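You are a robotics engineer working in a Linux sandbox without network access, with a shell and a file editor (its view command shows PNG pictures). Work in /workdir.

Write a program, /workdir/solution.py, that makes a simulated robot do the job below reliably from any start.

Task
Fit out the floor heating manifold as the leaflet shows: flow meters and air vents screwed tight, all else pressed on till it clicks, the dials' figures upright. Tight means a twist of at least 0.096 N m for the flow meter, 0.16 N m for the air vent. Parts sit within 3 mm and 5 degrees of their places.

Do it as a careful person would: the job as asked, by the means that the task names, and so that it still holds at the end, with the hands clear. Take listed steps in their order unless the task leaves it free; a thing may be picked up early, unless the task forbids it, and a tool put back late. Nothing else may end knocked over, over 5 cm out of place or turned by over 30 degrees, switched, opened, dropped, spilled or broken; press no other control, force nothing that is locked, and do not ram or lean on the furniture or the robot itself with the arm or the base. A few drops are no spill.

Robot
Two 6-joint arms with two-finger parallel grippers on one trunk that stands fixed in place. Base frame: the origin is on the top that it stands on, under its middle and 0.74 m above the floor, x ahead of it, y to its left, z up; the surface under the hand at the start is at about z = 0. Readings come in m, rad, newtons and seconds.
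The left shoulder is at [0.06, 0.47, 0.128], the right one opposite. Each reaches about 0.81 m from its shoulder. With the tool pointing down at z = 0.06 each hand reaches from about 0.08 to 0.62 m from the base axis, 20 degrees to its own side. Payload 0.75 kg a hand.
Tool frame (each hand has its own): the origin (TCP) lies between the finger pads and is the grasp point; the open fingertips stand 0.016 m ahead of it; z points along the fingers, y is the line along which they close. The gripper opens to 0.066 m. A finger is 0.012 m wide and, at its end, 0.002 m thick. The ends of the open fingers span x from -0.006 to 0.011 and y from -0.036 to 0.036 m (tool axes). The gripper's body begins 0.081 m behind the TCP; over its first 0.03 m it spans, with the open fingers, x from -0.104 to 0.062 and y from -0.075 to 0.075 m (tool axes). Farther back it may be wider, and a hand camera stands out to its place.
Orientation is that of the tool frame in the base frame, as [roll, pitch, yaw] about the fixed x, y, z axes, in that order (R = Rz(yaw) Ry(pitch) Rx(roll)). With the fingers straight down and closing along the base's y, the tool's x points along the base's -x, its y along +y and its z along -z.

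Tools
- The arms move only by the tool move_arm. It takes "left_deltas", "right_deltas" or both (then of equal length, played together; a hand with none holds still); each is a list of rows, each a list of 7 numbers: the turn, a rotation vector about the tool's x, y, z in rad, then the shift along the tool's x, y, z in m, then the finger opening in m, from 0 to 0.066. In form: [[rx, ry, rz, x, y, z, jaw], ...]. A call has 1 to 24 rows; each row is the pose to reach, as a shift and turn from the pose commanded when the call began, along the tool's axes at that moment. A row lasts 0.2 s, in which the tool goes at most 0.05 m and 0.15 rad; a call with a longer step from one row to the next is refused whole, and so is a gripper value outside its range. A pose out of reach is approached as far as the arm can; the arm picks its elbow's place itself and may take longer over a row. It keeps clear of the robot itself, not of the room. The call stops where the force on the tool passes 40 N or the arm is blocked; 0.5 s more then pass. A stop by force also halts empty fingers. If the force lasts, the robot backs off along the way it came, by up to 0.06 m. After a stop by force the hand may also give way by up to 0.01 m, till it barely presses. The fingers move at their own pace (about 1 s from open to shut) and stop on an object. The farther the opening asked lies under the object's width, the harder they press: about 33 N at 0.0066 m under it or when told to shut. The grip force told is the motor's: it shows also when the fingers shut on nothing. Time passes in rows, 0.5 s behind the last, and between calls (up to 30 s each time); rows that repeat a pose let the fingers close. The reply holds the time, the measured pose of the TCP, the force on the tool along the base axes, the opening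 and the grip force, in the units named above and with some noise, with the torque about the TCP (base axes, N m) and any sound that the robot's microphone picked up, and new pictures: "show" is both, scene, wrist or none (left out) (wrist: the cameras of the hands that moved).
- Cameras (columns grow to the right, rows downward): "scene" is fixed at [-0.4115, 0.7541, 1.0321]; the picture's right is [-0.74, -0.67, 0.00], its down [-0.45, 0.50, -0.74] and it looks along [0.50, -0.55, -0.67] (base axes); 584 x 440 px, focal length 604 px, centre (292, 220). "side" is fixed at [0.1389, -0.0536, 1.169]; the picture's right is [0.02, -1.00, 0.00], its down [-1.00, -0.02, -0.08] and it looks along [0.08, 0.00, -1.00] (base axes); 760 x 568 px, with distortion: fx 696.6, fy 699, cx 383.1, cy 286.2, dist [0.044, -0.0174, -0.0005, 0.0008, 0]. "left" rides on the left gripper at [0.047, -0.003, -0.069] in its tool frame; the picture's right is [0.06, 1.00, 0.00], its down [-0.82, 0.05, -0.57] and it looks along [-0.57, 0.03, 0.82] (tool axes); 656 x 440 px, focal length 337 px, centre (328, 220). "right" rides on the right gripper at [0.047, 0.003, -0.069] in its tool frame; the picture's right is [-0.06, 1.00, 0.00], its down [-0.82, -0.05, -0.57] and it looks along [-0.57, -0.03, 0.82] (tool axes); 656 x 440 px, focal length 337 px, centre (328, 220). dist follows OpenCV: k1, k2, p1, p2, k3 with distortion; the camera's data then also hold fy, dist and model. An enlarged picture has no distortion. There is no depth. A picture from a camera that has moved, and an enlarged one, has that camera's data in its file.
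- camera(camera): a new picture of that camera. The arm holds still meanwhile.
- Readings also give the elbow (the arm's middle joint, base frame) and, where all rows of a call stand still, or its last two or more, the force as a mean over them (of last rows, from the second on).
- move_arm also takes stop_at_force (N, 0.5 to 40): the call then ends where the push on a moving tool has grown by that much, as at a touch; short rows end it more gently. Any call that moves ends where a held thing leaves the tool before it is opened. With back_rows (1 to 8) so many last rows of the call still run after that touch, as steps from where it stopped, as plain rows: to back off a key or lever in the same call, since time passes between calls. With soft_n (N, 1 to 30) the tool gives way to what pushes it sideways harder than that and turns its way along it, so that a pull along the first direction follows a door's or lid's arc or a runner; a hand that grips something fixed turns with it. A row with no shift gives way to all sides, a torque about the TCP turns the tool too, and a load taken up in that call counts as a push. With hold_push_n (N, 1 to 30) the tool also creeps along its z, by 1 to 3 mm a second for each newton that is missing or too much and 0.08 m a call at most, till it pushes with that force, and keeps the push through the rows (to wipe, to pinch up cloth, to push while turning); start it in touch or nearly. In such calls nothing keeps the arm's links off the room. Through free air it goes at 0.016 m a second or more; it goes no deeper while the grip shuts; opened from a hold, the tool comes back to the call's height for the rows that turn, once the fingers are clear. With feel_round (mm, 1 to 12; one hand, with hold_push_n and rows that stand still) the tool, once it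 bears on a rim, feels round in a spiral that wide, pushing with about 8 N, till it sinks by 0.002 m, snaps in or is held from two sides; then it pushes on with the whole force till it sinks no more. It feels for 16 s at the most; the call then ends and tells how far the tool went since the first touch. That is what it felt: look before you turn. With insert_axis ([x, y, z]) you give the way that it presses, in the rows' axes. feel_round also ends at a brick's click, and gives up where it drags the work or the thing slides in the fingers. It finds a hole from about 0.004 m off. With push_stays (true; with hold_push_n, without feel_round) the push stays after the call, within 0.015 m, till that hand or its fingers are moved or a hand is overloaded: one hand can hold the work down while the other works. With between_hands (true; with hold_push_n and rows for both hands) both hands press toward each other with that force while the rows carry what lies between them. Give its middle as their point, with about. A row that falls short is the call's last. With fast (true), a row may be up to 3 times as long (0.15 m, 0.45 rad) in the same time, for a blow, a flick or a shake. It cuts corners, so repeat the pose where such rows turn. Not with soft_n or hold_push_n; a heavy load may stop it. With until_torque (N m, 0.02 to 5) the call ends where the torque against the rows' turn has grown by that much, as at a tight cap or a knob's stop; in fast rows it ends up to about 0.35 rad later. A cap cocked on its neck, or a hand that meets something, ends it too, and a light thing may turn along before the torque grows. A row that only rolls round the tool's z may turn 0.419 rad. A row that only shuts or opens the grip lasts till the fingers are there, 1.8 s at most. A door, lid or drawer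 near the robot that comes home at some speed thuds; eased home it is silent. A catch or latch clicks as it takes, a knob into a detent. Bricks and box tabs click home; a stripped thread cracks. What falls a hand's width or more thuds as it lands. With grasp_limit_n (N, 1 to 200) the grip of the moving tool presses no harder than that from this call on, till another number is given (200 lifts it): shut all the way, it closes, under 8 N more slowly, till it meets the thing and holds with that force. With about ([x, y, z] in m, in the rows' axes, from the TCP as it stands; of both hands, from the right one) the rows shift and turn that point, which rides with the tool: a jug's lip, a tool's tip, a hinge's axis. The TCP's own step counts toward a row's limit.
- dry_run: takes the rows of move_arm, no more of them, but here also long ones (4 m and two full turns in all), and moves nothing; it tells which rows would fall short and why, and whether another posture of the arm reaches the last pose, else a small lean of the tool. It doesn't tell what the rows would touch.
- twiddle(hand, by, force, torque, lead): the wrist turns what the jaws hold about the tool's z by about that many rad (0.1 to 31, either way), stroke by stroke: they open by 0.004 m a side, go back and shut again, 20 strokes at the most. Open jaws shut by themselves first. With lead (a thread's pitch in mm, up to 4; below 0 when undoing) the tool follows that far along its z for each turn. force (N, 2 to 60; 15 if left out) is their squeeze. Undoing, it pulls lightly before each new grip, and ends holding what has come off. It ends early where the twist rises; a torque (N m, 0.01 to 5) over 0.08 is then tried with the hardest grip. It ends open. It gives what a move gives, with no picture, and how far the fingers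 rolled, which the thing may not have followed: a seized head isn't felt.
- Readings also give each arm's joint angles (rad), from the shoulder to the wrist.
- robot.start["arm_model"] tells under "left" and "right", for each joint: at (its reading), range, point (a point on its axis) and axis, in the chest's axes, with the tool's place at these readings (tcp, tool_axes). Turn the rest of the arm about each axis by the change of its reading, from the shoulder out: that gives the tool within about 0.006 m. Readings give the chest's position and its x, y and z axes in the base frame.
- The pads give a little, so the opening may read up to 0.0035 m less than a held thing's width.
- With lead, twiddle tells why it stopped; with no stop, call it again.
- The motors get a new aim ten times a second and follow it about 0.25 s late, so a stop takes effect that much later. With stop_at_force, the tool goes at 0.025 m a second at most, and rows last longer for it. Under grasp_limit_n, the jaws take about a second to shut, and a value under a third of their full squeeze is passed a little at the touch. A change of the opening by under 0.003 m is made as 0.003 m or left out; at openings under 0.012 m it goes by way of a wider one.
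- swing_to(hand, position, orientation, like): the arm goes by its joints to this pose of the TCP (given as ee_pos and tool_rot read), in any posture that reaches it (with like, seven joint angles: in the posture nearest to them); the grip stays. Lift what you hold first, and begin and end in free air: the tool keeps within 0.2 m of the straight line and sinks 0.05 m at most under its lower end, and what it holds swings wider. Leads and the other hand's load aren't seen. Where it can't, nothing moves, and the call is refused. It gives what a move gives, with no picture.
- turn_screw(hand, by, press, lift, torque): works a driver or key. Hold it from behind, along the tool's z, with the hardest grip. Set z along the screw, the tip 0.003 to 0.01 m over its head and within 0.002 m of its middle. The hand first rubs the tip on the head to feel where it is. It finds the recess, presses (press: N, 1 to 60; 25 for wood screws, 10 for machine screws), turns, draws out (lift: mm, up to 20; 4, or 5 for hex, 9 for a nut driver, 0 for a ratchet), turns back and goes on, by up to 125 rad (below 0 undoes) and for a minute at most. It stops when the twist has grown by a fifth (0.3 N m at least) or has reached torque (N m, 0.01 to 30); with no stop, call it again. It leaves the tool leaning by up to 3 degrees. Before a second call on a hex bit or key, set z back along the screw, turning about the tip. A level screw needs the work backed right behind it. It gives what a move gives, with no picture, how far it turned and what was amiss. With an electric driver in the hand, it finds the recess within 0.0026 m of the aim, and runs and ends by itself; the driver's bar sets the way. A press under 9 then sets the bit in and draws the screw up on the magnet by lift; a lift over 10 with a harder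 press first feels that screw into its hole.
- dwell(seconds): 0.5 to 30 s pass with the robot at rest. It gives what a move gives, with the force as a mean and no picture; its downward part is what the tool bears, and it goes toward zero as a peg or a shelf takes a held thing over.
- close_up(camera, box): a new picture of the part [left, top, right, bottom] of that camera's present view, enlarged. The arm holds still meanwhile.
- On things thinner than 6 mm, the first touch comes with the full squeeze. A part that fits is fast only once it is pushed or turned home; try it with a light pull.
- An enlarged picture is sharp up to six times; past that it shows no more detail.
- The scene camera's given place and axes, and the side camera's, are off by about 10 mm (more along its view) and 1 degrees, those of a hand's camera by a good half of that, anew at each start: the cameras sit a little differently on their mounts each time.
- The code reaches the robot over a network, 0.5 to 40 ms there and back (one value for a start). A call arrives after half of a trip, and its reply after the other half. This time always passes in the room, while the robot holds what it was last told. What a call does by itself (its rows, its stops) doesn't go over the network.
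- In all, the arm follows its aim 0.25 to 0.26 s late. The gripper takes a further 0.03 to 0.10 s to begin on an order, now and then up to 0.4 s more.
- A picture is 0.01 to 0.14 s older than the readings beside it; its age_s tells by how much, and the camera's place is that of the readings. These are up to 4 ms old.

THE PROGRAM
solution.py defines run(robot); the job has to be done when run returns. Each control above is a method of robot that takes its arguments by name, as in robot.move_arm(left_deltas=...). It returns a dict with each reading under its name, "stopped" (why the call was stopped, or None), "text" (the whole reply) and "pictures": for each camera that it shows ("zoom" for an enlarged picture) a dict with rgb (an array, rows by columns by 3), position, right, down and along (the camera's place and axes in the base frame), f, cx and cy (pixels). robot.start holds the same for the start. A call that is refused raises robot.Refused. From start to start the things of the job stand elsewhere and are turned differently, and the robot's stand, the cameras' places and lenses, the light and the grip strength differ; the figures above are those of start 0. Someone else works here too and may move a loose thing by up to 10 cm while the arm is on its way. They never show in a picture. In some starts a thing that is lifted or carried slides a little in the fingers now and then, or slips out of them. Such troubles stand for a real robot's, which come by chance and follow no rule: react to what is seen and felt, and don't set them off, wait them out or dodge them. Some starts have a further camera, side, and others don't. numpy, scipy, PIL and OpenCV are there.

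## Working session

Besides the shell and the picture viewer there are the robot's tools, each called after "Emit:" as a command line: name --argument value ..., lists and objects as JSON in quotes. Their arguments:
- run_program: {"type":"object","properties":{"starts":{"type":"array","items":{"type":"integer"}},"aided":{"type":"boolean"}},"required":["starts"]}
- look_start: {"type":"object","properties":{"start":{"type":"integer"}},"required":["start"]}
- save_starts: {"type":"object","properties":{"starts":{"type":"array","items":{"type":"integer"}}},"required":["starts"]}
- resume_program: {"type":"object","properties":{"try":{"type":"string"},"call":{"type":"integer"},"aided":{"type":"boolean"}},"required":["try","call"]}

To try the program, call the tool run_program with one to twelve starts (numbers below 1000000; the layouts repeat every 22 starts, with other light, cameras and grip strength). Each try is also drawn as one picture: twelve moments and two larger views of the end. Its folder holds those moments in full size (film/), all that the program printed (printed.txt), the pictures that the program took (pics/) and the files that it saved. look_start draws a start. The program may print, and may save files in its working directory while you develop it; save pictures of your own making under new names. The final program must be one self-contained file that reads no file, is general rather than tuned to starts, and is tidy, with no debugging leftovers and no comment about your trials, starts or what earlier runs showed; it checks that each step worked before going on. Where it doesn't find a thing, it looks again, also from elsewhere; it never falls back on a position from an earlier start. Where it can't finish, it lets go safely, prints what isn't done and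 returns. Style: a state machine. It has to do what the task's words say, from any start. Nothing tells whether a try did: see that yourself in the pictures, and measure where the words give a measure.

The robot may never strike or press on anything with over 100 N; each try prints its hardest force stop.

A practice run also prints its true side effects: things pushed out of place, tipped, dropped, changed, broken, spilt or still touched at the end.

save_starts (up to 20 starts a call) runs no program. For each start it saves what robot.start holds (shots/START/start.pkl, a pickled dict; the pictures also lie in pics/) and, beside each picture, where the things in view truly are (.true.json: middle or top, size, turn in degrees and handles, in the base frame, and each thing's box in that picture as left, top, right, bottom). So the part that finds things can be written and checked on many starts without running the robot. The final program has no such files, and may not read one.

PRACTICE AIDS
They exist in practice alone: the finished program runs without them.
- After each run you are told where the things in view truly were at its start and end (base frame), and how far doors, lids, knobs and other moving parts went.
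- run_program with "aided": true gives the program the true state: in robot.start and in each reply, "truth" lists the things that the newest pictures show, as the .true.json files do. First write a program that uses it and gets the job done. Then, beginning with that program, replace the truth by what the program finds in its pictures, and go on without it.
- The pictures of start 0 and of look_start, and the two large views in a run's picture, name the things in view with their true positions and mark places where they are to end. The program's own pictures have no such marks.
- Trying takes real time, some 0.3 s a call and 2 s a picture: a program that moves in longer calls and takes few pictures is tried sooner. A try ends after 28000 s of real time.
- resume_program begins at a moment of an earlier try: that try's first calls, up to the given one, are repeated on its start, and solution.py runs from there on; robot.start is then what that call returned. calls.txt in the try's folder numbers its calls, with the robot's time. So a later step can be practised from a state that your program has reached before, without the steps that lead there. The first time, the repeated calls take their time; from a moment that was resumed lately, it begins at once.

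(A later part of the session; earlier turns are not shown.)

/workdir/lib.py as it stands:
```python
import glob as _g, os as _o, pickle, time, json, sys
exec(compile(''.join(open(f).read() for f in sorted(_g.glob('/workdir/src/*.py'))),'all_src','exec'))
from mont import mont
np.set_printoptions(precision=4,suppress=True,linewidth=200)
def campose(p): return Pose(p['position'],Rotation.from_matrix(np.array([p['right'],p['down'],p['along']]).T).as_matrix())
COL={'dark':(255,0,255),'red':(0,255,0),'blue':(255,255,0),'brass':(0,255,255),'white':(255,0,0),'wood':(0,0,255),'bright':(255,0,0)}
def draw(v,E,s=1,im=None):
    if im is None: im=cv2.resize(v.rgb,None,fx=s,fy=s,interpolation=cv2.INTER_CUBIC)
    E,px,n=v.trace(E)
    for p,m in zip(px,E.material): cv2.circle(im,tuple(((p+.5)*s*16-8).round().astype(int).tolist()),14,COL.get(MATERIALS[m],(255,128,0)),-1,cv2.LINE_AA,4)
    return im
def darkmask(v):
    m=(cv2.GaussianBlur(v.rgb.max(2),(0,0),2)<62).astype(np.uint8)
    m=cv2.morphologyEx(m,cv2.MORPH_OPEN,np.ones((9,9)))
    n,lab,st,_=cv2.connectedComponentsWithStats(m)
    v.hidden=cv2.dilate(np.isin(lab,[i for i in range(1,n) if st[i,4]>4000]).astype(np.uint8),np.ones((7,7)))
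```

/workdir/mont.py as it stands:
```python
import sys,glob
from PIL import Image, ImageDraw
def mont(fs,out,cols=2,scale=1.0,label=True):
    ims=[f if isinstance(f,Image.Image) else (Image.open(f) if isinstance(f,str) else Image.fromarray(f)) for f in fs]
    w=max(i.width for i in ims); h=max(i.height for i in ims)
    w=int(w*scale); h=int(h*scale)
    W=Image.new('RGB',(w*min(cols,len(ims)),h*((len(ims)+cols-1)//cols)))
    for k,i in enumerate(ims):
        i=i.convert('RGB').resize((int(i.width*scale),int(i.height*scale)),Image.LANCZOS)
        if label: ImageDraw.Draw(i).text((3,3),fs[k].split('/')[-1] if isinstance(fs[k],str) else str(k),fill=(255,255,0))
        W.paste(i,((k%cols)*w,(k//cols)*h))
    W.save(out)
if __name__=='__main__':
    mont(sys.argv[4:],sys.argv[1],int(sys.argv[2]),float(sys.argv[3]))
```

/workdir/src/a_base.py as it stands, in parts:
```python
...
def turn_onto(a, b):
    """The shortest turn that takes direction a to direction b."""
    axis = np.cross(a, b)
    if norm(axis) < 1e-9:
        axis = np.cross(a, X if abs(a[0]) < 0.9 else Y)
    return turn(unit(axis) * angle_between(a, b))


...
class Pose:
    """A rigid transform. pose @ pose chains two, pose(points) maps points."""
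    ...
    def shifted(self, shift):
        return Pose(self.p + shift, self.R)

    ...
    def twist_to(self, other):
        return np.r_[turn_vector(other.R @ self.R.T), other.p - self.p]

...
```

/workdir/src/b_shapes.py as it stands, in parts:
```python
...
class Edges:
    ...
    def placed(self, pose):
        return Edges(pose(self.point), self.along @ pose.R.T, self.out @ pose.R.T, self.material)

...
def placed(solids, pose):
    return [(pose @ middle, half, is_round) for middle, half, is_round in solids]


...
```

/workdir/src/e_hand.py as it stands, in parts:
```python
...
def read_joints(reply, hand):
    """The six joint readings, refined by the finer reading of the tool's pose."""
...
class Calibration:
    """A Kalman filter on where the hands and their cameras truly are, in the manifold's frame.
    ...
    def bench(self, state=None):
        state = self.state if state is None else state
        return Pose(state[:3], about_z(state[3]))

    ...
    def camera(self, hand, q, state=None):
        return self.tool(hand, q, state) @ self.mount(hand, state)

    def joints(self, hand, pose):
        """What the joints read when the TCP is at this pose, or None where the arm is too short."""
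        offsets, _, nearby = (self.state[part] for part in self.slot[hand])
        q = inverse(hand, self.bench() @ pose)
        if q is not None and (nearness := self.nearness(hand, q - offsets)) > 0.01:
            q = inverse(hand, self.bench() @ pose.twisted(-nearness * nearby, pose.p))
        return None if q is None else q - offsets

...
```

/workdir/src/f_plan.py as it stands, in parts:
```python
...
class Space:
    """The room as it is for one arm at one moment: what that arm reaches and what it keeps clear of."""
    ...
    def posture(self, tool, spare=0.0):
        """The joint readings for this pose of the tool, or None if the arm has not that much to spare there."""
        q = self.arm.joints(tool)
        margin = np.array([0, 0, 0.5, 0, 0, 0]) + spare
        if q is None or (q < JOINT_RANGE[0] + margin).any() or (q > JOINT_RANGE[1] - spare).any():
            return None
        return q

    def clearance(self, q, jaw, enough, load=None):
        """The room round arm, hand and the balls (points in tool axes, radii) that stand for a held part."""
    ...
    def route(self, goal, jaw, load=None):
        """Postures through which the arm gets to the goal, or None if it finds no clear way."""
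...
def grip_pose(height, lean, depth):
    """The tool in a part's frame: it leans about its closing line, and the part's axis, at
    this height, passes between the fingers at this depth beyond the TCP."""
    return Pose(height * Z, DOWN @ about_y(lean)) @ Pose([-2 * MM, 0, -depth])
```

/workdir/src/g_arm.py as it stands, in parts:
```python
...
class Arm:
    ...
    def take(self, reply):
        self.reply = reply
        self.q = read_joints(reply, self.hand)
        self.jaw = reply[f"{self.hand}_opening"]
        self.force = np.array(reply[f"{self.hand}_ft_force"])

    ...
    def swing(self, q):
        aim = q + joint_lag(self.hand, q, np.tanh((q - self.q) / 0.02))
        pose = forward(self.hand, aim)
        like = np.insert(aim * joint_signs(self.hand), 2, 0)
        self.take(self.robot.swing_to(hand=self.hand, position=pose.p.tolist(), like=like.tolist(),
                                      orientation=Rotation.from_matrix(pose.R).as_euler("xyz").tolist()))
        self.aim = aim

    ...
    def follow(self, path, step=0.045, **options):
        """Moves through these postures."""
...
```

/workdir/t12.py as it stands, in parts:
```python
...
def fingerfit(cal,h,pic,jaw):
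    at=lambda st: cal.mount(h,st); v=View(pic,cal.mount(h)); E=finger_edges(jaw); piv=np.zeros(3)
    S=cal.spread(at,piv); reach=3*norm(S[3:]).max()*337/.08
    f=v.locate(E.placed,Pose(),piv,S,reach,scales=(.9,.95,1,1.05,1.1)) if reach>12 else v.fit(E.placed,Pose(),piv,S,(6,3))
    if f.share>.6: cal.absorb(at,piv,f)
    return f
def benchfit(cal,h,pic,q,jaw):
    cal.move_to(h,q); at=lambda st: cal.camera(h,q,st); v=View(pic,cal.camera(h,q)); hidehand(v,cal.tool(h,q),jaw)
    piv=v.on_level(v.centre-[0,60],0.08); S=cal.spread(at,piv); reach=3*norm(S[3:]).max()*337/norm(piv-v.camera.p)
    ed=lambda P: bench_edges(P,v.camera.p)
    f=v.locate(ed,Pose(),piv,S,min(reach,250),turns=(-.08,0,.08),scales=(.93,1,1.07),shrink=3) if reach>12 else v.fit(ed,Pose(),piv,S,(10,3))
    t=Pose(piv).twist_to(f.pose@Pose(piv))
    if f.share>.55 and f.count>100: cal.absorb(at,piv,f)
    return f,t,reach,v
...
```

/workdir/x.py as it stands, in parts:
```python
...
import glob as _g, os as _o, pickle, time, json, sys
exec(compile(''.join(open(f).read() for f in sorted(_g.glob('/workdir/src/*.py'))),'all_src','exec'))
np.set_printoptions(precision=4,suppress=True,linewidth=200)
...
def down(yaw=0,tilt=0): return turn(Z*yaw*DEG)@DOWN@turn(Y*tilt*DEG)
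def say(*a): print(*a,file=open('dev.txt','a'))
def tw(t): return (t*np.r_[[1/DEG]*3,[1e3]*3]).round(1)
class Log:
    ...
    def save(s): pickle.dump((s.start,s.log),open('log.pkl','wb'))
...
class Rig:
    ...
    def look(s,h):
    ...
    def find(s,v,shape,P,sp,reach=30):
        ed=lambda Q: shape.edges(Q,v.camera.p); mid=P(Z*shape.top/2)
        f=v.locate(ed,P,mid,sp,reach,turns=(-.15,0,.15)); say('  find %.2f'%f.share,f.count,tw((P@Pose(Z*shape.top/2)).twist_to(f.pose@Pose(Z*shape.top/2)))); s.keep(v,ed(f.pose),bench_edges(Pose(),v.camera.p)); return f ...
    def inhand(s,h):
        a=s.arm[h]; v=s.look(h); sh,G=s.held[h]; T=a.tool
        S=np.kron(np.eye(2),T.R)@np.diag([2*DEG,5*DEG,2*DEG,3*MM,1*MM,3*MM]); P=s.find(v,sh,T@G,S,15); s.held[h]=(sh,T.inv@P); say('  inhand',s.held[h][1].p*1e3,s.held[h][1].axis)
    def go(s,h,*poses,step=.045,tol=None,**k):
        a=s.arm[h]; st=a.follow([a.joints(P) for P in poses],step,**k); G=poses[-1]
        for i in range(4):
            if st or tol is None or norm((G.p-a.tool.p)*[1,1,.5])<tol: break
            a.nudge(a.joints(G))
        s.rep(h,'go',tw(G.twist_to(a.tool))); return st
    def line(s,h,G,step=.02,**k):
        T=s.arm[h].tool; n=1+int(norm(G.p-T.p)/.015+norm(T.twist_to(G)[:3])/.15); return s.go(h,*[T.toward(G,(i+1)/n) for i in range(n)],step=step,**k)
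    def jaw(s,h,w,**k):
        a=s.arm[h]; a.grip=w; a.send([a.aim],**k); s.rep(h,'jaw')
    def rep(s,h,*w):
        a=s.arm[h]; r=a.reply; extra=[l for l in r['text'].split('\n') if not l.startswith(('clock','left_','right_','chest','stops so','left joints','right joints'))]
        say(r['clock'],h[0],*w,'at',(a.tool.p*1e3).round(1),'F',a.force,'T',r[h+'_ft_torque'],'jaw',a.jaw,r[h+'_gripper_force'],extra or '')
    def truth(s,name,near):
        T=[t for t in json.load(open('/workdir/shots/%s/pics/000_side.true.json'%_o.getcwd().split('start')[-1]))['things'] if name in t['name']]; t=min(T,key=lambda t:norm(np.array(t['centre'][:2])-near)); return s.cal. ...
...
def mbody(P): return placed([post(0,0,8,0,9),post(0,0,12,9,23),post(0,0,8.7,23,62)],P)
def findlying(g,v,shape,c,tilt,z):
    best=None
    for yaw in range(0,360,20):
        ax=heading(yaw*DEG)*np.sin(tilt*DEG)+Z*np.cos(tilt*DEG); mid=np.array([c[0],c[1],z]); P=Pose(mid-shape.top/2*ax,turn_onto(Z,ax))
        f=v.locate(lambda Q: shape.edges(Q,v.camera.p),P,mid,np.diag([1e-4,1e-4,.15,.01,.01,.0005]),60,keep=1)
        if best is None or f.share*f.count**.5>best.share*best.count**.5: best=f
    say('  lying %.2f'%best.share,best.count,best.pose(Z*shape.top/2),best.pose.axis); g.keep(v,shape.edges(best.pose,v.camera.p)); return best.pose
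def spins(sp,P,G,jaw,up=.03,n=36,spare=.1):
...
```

```bash
cd /workdir && cat >> x.py <<'EOF'
def travel(g,h,sp,T,jaw,load=None):
    a=g.arm[h]; q=sp.posture(T); path=sp.route(q,jaw,load); a.grip=jaw if load is None else 0; a.follow(path); g.rep(h,'travel',len(path),tw(T.twist_to(a.tool)))
def lookat(g,h,sp,c,dist=.17):
    best=None
    for yaw in range(0,360,20):
        for t in(-20,-10,0,10):
            R=down(yaw,t); T=Pose(c-R@(np.array([.047,0,-.069])+dist*np.array([-.3,0,.95])),R); q=sp.posture(T,.1)
            if q is not None:
                s=sp.clearance(q,.066,.03)-.01*abs(q[5])-.01*abs(q[3])
                if best is None or s>best[0]: best=s,T
    travel(g,h,sp,best[1],.066); return g.look(h)
EOF
cat > solution.py <<'EOF'
def run(robot):
    import sys,os; sys.path.insert(0,'/workdir')
    import x; globals().update({k:v for k,v in vars(x).items() if not k.startswith('__')})
    g=Rig(robot,(0.32,0.03)); h='left'; a=g.arm[h]; shape=METER_SHAPE
    try:
        a.swing(a.joints(Pose([-.06,.12,.27],down(-40)))); g.look(h)
        g.go(h,Pose([-.03,.05,.2],down(-110,-20))); g.look(h)
        g.go(h,Pose([-.02,.15,.2],down(20,10))); g.look(h)
        sp=Space(a,BENCH_SOLIDS+placed(ROOM_SOLIDS,g.cal.bench().inv)+placed(LEAFLET_SOLIDS,Pose([.24,0,0])))
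        c=g.truth('meter',(0.183,0.09)); P=findlying(g,lookat(g,h,sp,c),shape,c,96,.0105)
        S=Pose([.05,.075,.104]); C=[]
        for lean in (-70,-60,40,50,60,70):
            for s,w in((40,17),):
                G=grip_pose(s*MM,lean*DEG,.011); p=spins(sp,P,G,w*MM+.012); C.append((min(p[0],.001)+min(spins(sp,S,G,w*MM+.008)[0],.005)-abs(lean)*1e-5,lean,s,w,p[2]))
        sc,lean,s,w,T=max(C,key=lambda c:c[0]); say(sc,lean,s)
        travel(g,h,sp,T.shifted(.04*Z),w*MM+.016); P=g.find(g.look(h),shape,P,np.diag([1e-4,1e-4,.05,.003,.003,.0005]),15)
        T=spins(sp,P,grip_pose(s*MM,lean*DEG,.011),w*MM+.012)[2]
        g.line(h,T.shifted(.012*Z),tol=.001); g.line(h,T,step=.005); g.jaw(h,0); g.held[h]=(shape,a.tool.inv@P)
        g.line(h,T.shifted(.05*Z)); g.inhand(h)
        H=g.held[h][1]; load=(H(np.outer([.01,.03,.05],Z)),.012); T=spins(sp,S,H.inv,w*MM+.008)[2]
        def tool(z):
            H=g.held[h][1]; R=turn_onto(T.R@H.axis,Z)@T.R; return Pose([.05,.075,.11]+z*MM*Z-R@H.p,R)
        travel(g,h,sp,tool(25),w*MM,load); g.inhand(h); g.line(h,tool(5),tol=.0008); g.inhand(h); g.line(h,tool(3),tol=.0006)
        for z in (1,-1,-2.5,-4,-5.5,-7,-8.5,-10,-12):
            if g.go(h,tool(z)) or a.force[2]>9: break
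            say('     part',((a.tool@g.held[h][1]).p-[.05,.075,.11])*1e3)
        g.inhand(h); g.go(h,a.tool); P=a.tool@g.held[h][1]; say('part',P.p,P.axis); g.jaw(h,w*MM+.012); g.held[h]=None
        ST=np.diag([.05,.05,1e-4,.001,.001,.003])
        P=g.find(g.look(h),shape,P,ST,10); say('  free',P.p*1e3,P.axis)
        g.line(h,a.tool.shifted(-.04*a.tool.axis)); P=g.find(g.look(h),shape,P,ST,10); say('  free',P.p*1e3,P.axis)
        T=Pose(P.p+.028*Z,down(-90)); sp=Space(a,BENCH_SOLIDS+placed(ROOM_SOLIDS,g.cal.bench().inv)+placed(LEAFLET_SOLIDS,Pose([.24,0,0]))+mbody(P))
        travel(g,h,sp,T.shifted(.06*Z),.04); P=g.find(g.look(h),shape,P,ST,10); say('  free',P.p*1e3,P.axis)
        g.line(h,Pose([.05,.075,P.p[2]+.028],down(-90)),tol=.0008)
        for by,k in ((3.14,{}),(3.14,{}),(6.28,{}),(12,dict(torque=0.15))):
            a.take(g.R.twiddle(hand=h,by=by,lead=1.5,**k)); g.rep(h,'twiddle'); P=g.find(g.look(h),shape,P,ST,10); say('  now',P.p*1e3,P.axis,a.q)
    finally: g.R.save()
EOF
```

```text
(no output)
```

Emit:
run_program --starts '[3]' --aided true

```text
start 3: the program ran to its end; ended at 114 s after 61 calls; force stops 0; side effects: flow meter3 is still touched; picture: runs/012_start3/film.png
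truly, at the start (base frame, m): flow meter middle [0.44, 0.086, 0.011], turned -13.0 degrees; locking collar middle [0.302, -0.321, 0.008], turned -170.0 degrees; adapter ring middle [0.462, -0.11, 0.006], turned 163.0 degrees; valve actuator middle [0.117, -0.164, 0.026], turned -53.0 degrees; flow meter middle [0.53, 0.269, 0.011], turned -70.0 degrees; locking collar middle [0.259, -0.423, 0.008], turned -54.0 degrees; adapter ring middle [0.1, -0.285, 0.006], turned 122.0 degrees; valve actuator middle [0.321, -0.241, 0.026], turned -123.0 degrees; flow meter middle [0.183, 0.09, 0.011], turned 145.0 degrees; locking collar middle [0.393, -0.286, 0.008], turned 81.0 degrees; adapter ring middle [0.232, -0.255, 0.006], turned 175.0 degrees; valve actuator middle [0.472, -0.318, 0.026], turned -67.0 degrees; flow meter middle [0.506, 0.155, 0.011], turned 97.0 degrees; locking collar middle [0.461, -0.178, 0.008], turned 91.0 degrees; adapter ring middle [0.521, -0.238, 0.006], turned -70.0 degrees; valve actuator middle [0.477, -0.455, 0.026], turned 76.0 degrees
truly, at the end (base frame, m): flow meter middle [0.44, 0.086, 0.011], turned -13.0 degrees; locking collar middle [0.302, -0.321, 0.008], turned -170.0 degrees; adapter ring middle [0.462, -0.11, 0.006], turned 163.0 degrees; valve actuator middle [0.117, -0.164, 0.026], turned -53.0 degrees; flow meter middle [0.53, 0.269, 0.011], turned -70.0 degrees; locking collar middle [0.259, -0.423, 0.008], turned -54.0 degrees; adapter ring middle [0.1, -0.285, 0.006], turned 122.0 degrees; valve actuator middle [0.321, -0.241, 0.026], turned -123.0 degrees; flow meter middle [0.365, 0.105, 0.138], turned 153.0 degrees; locking collar middle [0.393, -0.286, 0.008], turned 81.0 degrees; adapter ring middle [0.232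, -0.255, 0.006], turned 175.0 degrees; valve actuator middle [0.472, -0.318, 0.026], turned -67.0 degrees; flow meter middle [0.506, 0.155, 0.011], turned 97.0 degrees; locking collar middle [0.461, -0.178, 0.008], turned 91.0 degrees; adapter ring middle [0.521, -0.238, 0.006], turned -70.0 degrees; valve actuator middle [0.477, -0.455, 0.026], turned 76.0 degrees
```

```bash
cd /workdir && R=$(ls -d runs/*|tail -1); cat $R/dev.txt;  python3 mont.py v/a.png 4 0.5 $R/o*.png
```

```text
  look left 0.92 749 [ 0.8 -0.3 -2.6 -3.8  0.8  1.4]
4.5 l go [-0.  -0.   0.1  0.9 -0.5 -1.7] at [-29.1  49.5 198.3] F [ 0.3 -0.4  1.7] T [0.09, 0.0, 0.01] jaw 0.066 0.0 
  look left 0.85 462 [ 0.2  0.1  0.1 -0.4  1.8 -1.1]
8.7 l go [ 0.2 -0.  -0.1 -0.1  1.1 -0.2] at [-20.1 151.1 199.8] F [ 2.9 -2.  -0.8] T [-0.14, -0.08, -0.01] jaw 0.066 0.1 
  look left 0.86 400 [ 0.3 -0.1  0.1 -0.9  2.   0.9]
11.6 l travel 1 [-0.1  0.1  0.1 -0.7 -1.3  1.4] at [-144.4   77.6  101.8] F [ 1.1 -5.1 -0.4] T [0.1, 0.09, 0.04] jaw 0.066 0.0 
  look left 0.82 384 [-0.1 -0.  -0.4 -1.5  1.8 -0. ]
  lying 0.47 163 [-0.1316  0.0596  0.0098] [ 0.248   0.9631 -0.1045]
-0.0024970389864314643 70 40
14.5 l travel 1 [-0.2 -0.   0.1  1.2 -0.8  0.4] at [-129.3   70.9   59.8] F [ 1.5 -4.8 -1.1] T [0.13, 0.06, -0.08] jaw 0.033 0.1 
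  look left 0.80 12 [ 0.  -0.2  0.2  1.1 -3.5  1.5]
  find 0.72 148 [ 0.  -0.   0.1  2.4  0.1 -2.3]
18.9 l go [ 0.1 -0.3 -0.2 -0.2  0.5  0.3] at [-128.3   72.3   29.4] F [0.2 0.  1.5] T [-0.14, -0.04, 0.09] jaw 0.033 0.0 
20.1 l go [-0.2 -0.1 -0.1  0.  -0.4  2. ] at [-128.1   71.4   19.2] F [-1.4  6.4 13.7] T [0.31, 0.31, -0.24] jaw 0.0333 0.3 
21.2 l jaw at [-132.6   71.6   17.5] F [-2.4  1.7  6.9] T [0.12, -0.01, 0.01] jaw 0.0144 32.3 
22.5 l go [-0.   0.2 -0.1 -0.6  0.7  0.5] at [-128.7   72.5   67.6] F [-0.3  0.3 -4.1] T [-0.1, -0.01, 0.06] jaw 0.0144 33.0 
  look left 1.00 13 [-0.1 -0.1  0.1  1.1 -0.6  0.7]
  find 0.90 63 [-1.2  0.4  0.2 -4.2 -1.4 -0.9]
  inhand [-36.0366   0.8288  25.9323] [ 0.9448 -0.0126 -0.3273]
29.2 l travel 3 [ 0.1 -0.3  0.3  1.2  0.5 -2.1] at [ 62.4  81.6 175.5] F [ 0.4 -0.8  1.1] T [0.01, -0.07, 0.06] jaw 0.0144 32.7 
  look left 0.85 422 [-0.2 -0.1  0.3  1.9  0.3  0.7]
  find 0.76 65 [ 0.6 -1.3  0.  -1.3 -0.5 -1.2]
  inhand [-36.9642   0.9758  26.9171] [ 0.9527 -0.0107 -0.3038]
32.8 l go [-0.   0.  -0.   0.4  0.1  0.1] at [ 63.1  81.9 158.5] F [-3.4  2.1 -0.5] T [0.04, -0.08, 0.01] jaw 0.0144 33.5 
  look left 0.86 472 [ 0.  -0.  -0.1  0.  -0.3  0.9]
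  find 0.88 62 [-0.9  1.1 -0.   1.4  0.6  1.3]
  inhand [-35.9436   0.6126  25.842 ] [ 0.9447 -0.0067 -0.3278]
37.0 l go [-0.2  0.4 -0.1 -0.3  0.3 -0.3] at [ 60.8  81.3 155.1] F [ 3.2 -3.7 -2.3] T [0.06, -0.1, 0.11] jaw 0.0144 33.1 
37.8 l go [-0.2 -0.1 -0.1  0.4  0.5  0.4] at [ 61.5  81.5 153.8] F [ 1.7 -0.8 -1. ] T [-0.01, 0.08, -0.07] jaw 0.0144 32.7 
     part [0.4619 0.3643 1.3946]
38.5 l go [-0.  -0.3 -0.1  0.4  0.8  0.2] at [ 61.5  81.8 151.7] F [ 2.6 -1.6  1.4] T [-0.04, 0.13, -0.09] jaw 0.0144 33.5 
     part [ 0.618   0.7956 -0.8161]
39.2 l go [-0.   0.   0.1 -0.3  0.4  0.8] at [ 60.8  81.4 150.7] F [ 2.1 -0.5  1.5] T [0.05, 0.05, -0.13] jaw 0.0144 32.9 
     part [-0.2665  0.3524 -1.6999]
39.9 l go [-0.1  0.2 -0.1 -0.7 -0.1  0.4] at [ 60.4  81.  148.8] F [-4.8  3.2 -0.4] T [-0.06, 0.09, -0.04] jaw 0.0144 33.4 
     part [-0.8502 -0.1219 -3.538 ]
40.7 l go [ 0.1  0.2 -0.2 -1.3 -1.1  1. ] at [ 59.8  79.9 148. ] F [-9.5  5.7  0.2] T [-0.08, 0.09, 0.17] jaw 0.0144 33.1 
     part [-1.4878 -0.9853 -4.4228]
41.4 l go [ 0.1  0.2 -0.3 -1.5 -0.8  2.4] at [ 59.6  80.2 147.9] F [-4.5  2.4  3.7] T [0.02, 0.13, 0.13] jaw 0.0144 33.2 
     part [-1.6609 -0.7163 -4.5247]
42.1 l go [-0.1  0.4 -0.2 -1.6 -0.9  3.9] at [ 59.5  80.1 147.8] F [ 1.8 -0.2  7.5] T [0.2, 0.04, -0.13] jaw 0.0144 33.3 
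     part [-1.8766 -0.966  -4.5632]
42.8 l go [-0.3  0.5 -0.1 -1.5 -0.8  5.3] at [ 59.6  80.2 147.7] F [ 1.3  1.4 11.5] T [0.26, 0.1, -0.14] jaw 0.0144 32.8 
  look left 0.86 491 [-0.  -0.   0.   0.  -0.1  0.5]
  find 0.78 67 [ 0.8 -2.6 -0.   0.4  0.  -0. ]
  inhand [-36.5354   0.1333  24.1763] [ 0.9588  0.0044 -0.2839]
44.0 l go [ 0.   0.   0.1  0.1 -0.1 -0. ] at [ 59.7  80.1 147.5] F [-1.6  1.   0.3] T [0.03, -0.07, 0.09] jaw 0.0144 32.6 
part [0.0499 0.0743 0.1052] [-0.0362 -0.0081  0.9993]
44.9 l jaw at [ 59.5  80.2 147.6] F [-1.7  0.2 -1. ] T [-0.03, 0.0, 0.01] jaw 0.0294 0.0 
  look left 0.81 560 [-0.  -0.  -0.  -0.1  0.   0.3]
  find 0.85 146 [ 0.6 -0.1  0.  -0.8 -0.  -0.5]
  free [ 49.2059  74.6645 104.6482] [-0.0384 -0.0183  0.9991]
46.5 l go [-0.   0.1  0.2  1.8  0.9 -1.3] at [ 94.1 100.1 158.9] F [-8.3  4.  -1. ] T [0.02, -0.09, 0.07] jaw 0.0294 0.1 
  look left 0.81 687 [-0.1 -0.   0.   1.   0.4  0.9]
  find 0.80 155 [ 1.5 -2.4  0.2  0.4  0.2 -0.1]
  free [ 50.8831  75.7065 104.6392] [-0.0802 -0.044   0.9958]
52.6 l travel 3 [ 0.2 -0.1 -0.1 -0.1  2.5  5. ] at [ 50.8  78.2 197.6] F [ 4.8 -5.3  2.3] T [0.07, 0.08, -0.01] jaw 0.0402 0.1 
  look left 0.81 466 [ 0.1 -0.1  0.   0.5  0.7 -1.5]
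  find 0.86 133 [-1.9  4.2 -0.1  1.7 -0.9 -2.5]
  free [ 50.3337  73.7623 102.0017] [-0.0077 -0.0105  0.9999]
56.8 l go [-0.3  0.   0.2 -0.3  0.2 -0.5] at [ 49.7  75.2 129.5] F [ 4.4 -5.8  1.4] T [0.15, 0.07, 0.0] jaw 0.0402 0.0 
81.2 l twiddle at [ 50.5  74.8 127.2] F [ 0.9 -1.5  0.3] T [0.09, 0.06, 0.03] jaw 0.0357 0.1 ['fingers rolled: 3.142', 'strokes: 4']
  look left 0.65 272 [ 0.1 -0.1  0.2  0.8 -0.4  0.8]
  find 0.73 142 [ 0.5 -2.1 -0.1 -1.7  0.7  1.9]
  now [ 49.8314  74.7031 103.9304] [-0.0447 -0.0195  0.9988] [-0.8739  0.4322  1.2969  0.0093  1.4154  2.0218]
109.0 l twiddle at [ 52.2  76.6 126.9] F [ 2.3 -1.4  0.1] T [0.18, -0.03, -0.02] jaw 0.0276 33.5 ['fingers rolled: 0.698', 'strokes: 2', 'stopped: the grip shut on nothing']
  look left 0.62 134 [-0.  -0.   0.   0.4 -0.1 -0. ]
  find 0.73 126 [ 1.1  4.1  0.2  2.3 -0.2  0.4]
  now [ 49.9159  75.0811 104.3219] [ 0.0262 -0.0384  0.9989] [-0.8662  0.435   1.2928  0.0032  1.4205  0.2523]
111.5 l twiddle at [ 51.9  76.6 126.8] F [ 1.7 -1.2  1. ] T [0.16, 0.03, -0.07] jaw 0.0276 17.6 ['fingers rolled: 0.0', 'strokes: 0', 'stopped: the jaws are shut, and hold nothing']
  look left 0.61 135 [-0.  -0.   0.   0.2  0.  -0.2]
  find 0.71 127 [ 0.5  0.1 -0.   0.1 -0.1 -0.1]
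  now [ 49.8978  75.2627 104.2084] [ 0.0288 -0.0477  0.9984] [-0.8669  0.4349  1.2933  0.0049  1.4193  0.2516]
113.9 l twiddle at [ 51.8  76.5 126.9] F [ 2.4 -2.5  1.3] T [0.18, 0.07, 0.0] jaw 0.0276 17.1 ['fingers rolled: 0.0', 'strokes: 0', 'stopped: the jaws are shut, and hold nothing']
  look left 0.59 135 [-0.   0.   0.   0.1 -0.1 -0.1]
  find 0.72 126 [-0.2 -0.1  0.   0.  -0.1  0. ]
  now [ 49.9871  75.0275 104.2187] [ 0.027  -0.0439  0.9987] [-0.8668  0.4341  1.2944  0.0046  1.4178  0.2517]
```

View /workdir/v/a.png

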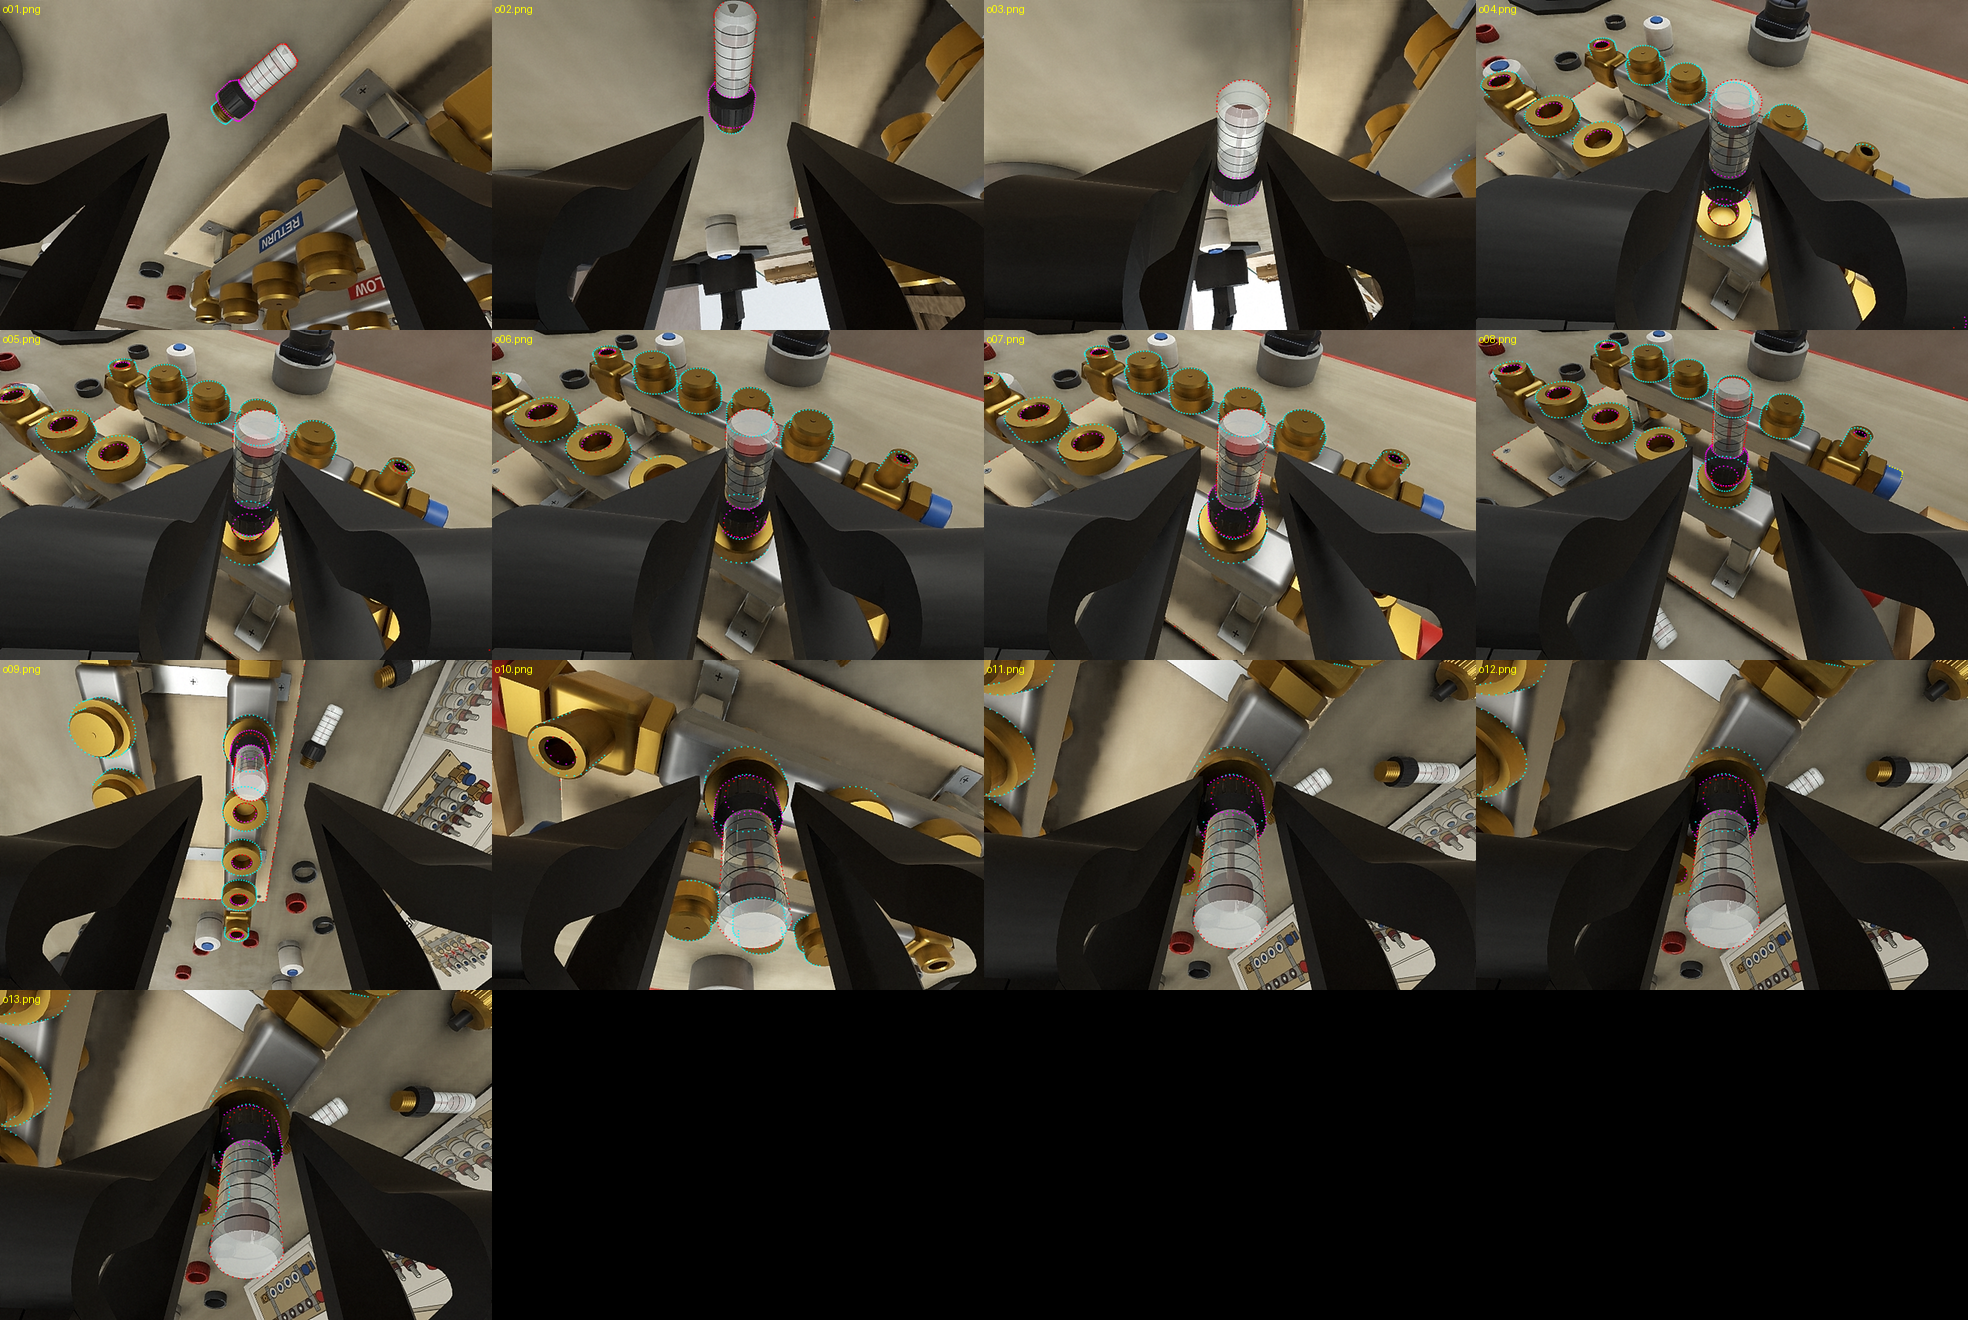

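```bash
cd /workdir && cat > t21.py <<'EOF'
# calibrated views of the recorded runs (second pass of the filter), for offline work
from lib import *
from t12 import *
B={1:(.362,-.069),2:(.367,-.121),3:(.316,.028),4:(.32,.03),5:(.369,-.117),6:(.36,-.12)}
out=[]
for s in range(1,7):
    start,log=pickle.load(open(f'runs/006_start{s}/log.pkl','rb')); cal=Calibration(start); cal.state[:2]=B[s]; cal.covariance[0,0]=cal.covariance[1,1]=1e-4; cal.covariance[3,3]=1e-4; cal.covariance[2,2]=9e-6
    for h in HANDS: fingerfit(cal,h,start['pictures'][h],start[h+'_opening'])
    for rep in range(2):
        for name,tag,k,r in log:
            if name!='camera': L=r; continue
            h=k['camera']; pic=r['pictures'][h]; q=read_joints(L,h); f,t,reach,v=benchfit(cal,h,pic,q,L[h+'_opening']); C=cal.camera(h,q); T=cal.tool(h,q)
            if rep: out.append(dict(s=s,h=h,pic=pic,cam=(C.p,C.R),tool=(T.p,T.R),jaw=L[h+'_opening'],share=f.share,count=f.count,bench=cal.state[:4].copy()))
    print(s,cal.state[:4],np.median([o['share'] for o in out if o['s']==s]))
pickle.dump(out,open('views.pkl','wb'))
EOF
python3 t21.py
```

```text
1 [ 0.3571 -0.0752  0.0028 -0.0159] 0.8673039674758911
2 [ 0.3674 -0.1213  0.0028  0.    ] 0.8691716194152832
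3 [ 0.3157  0.0282  0.0028 -0.0051] 0.8255768418312073
4 [ 0.3198  0.0287 -0.0004 -0.0098] 0.8403668105602264
5 [ 0.3691 -0.1168  0.0028  0.0105] 0.8555380403995514
6 [ 0.3604 -0.1211  0.0026 -0.0065] 0.8577631413936615
```

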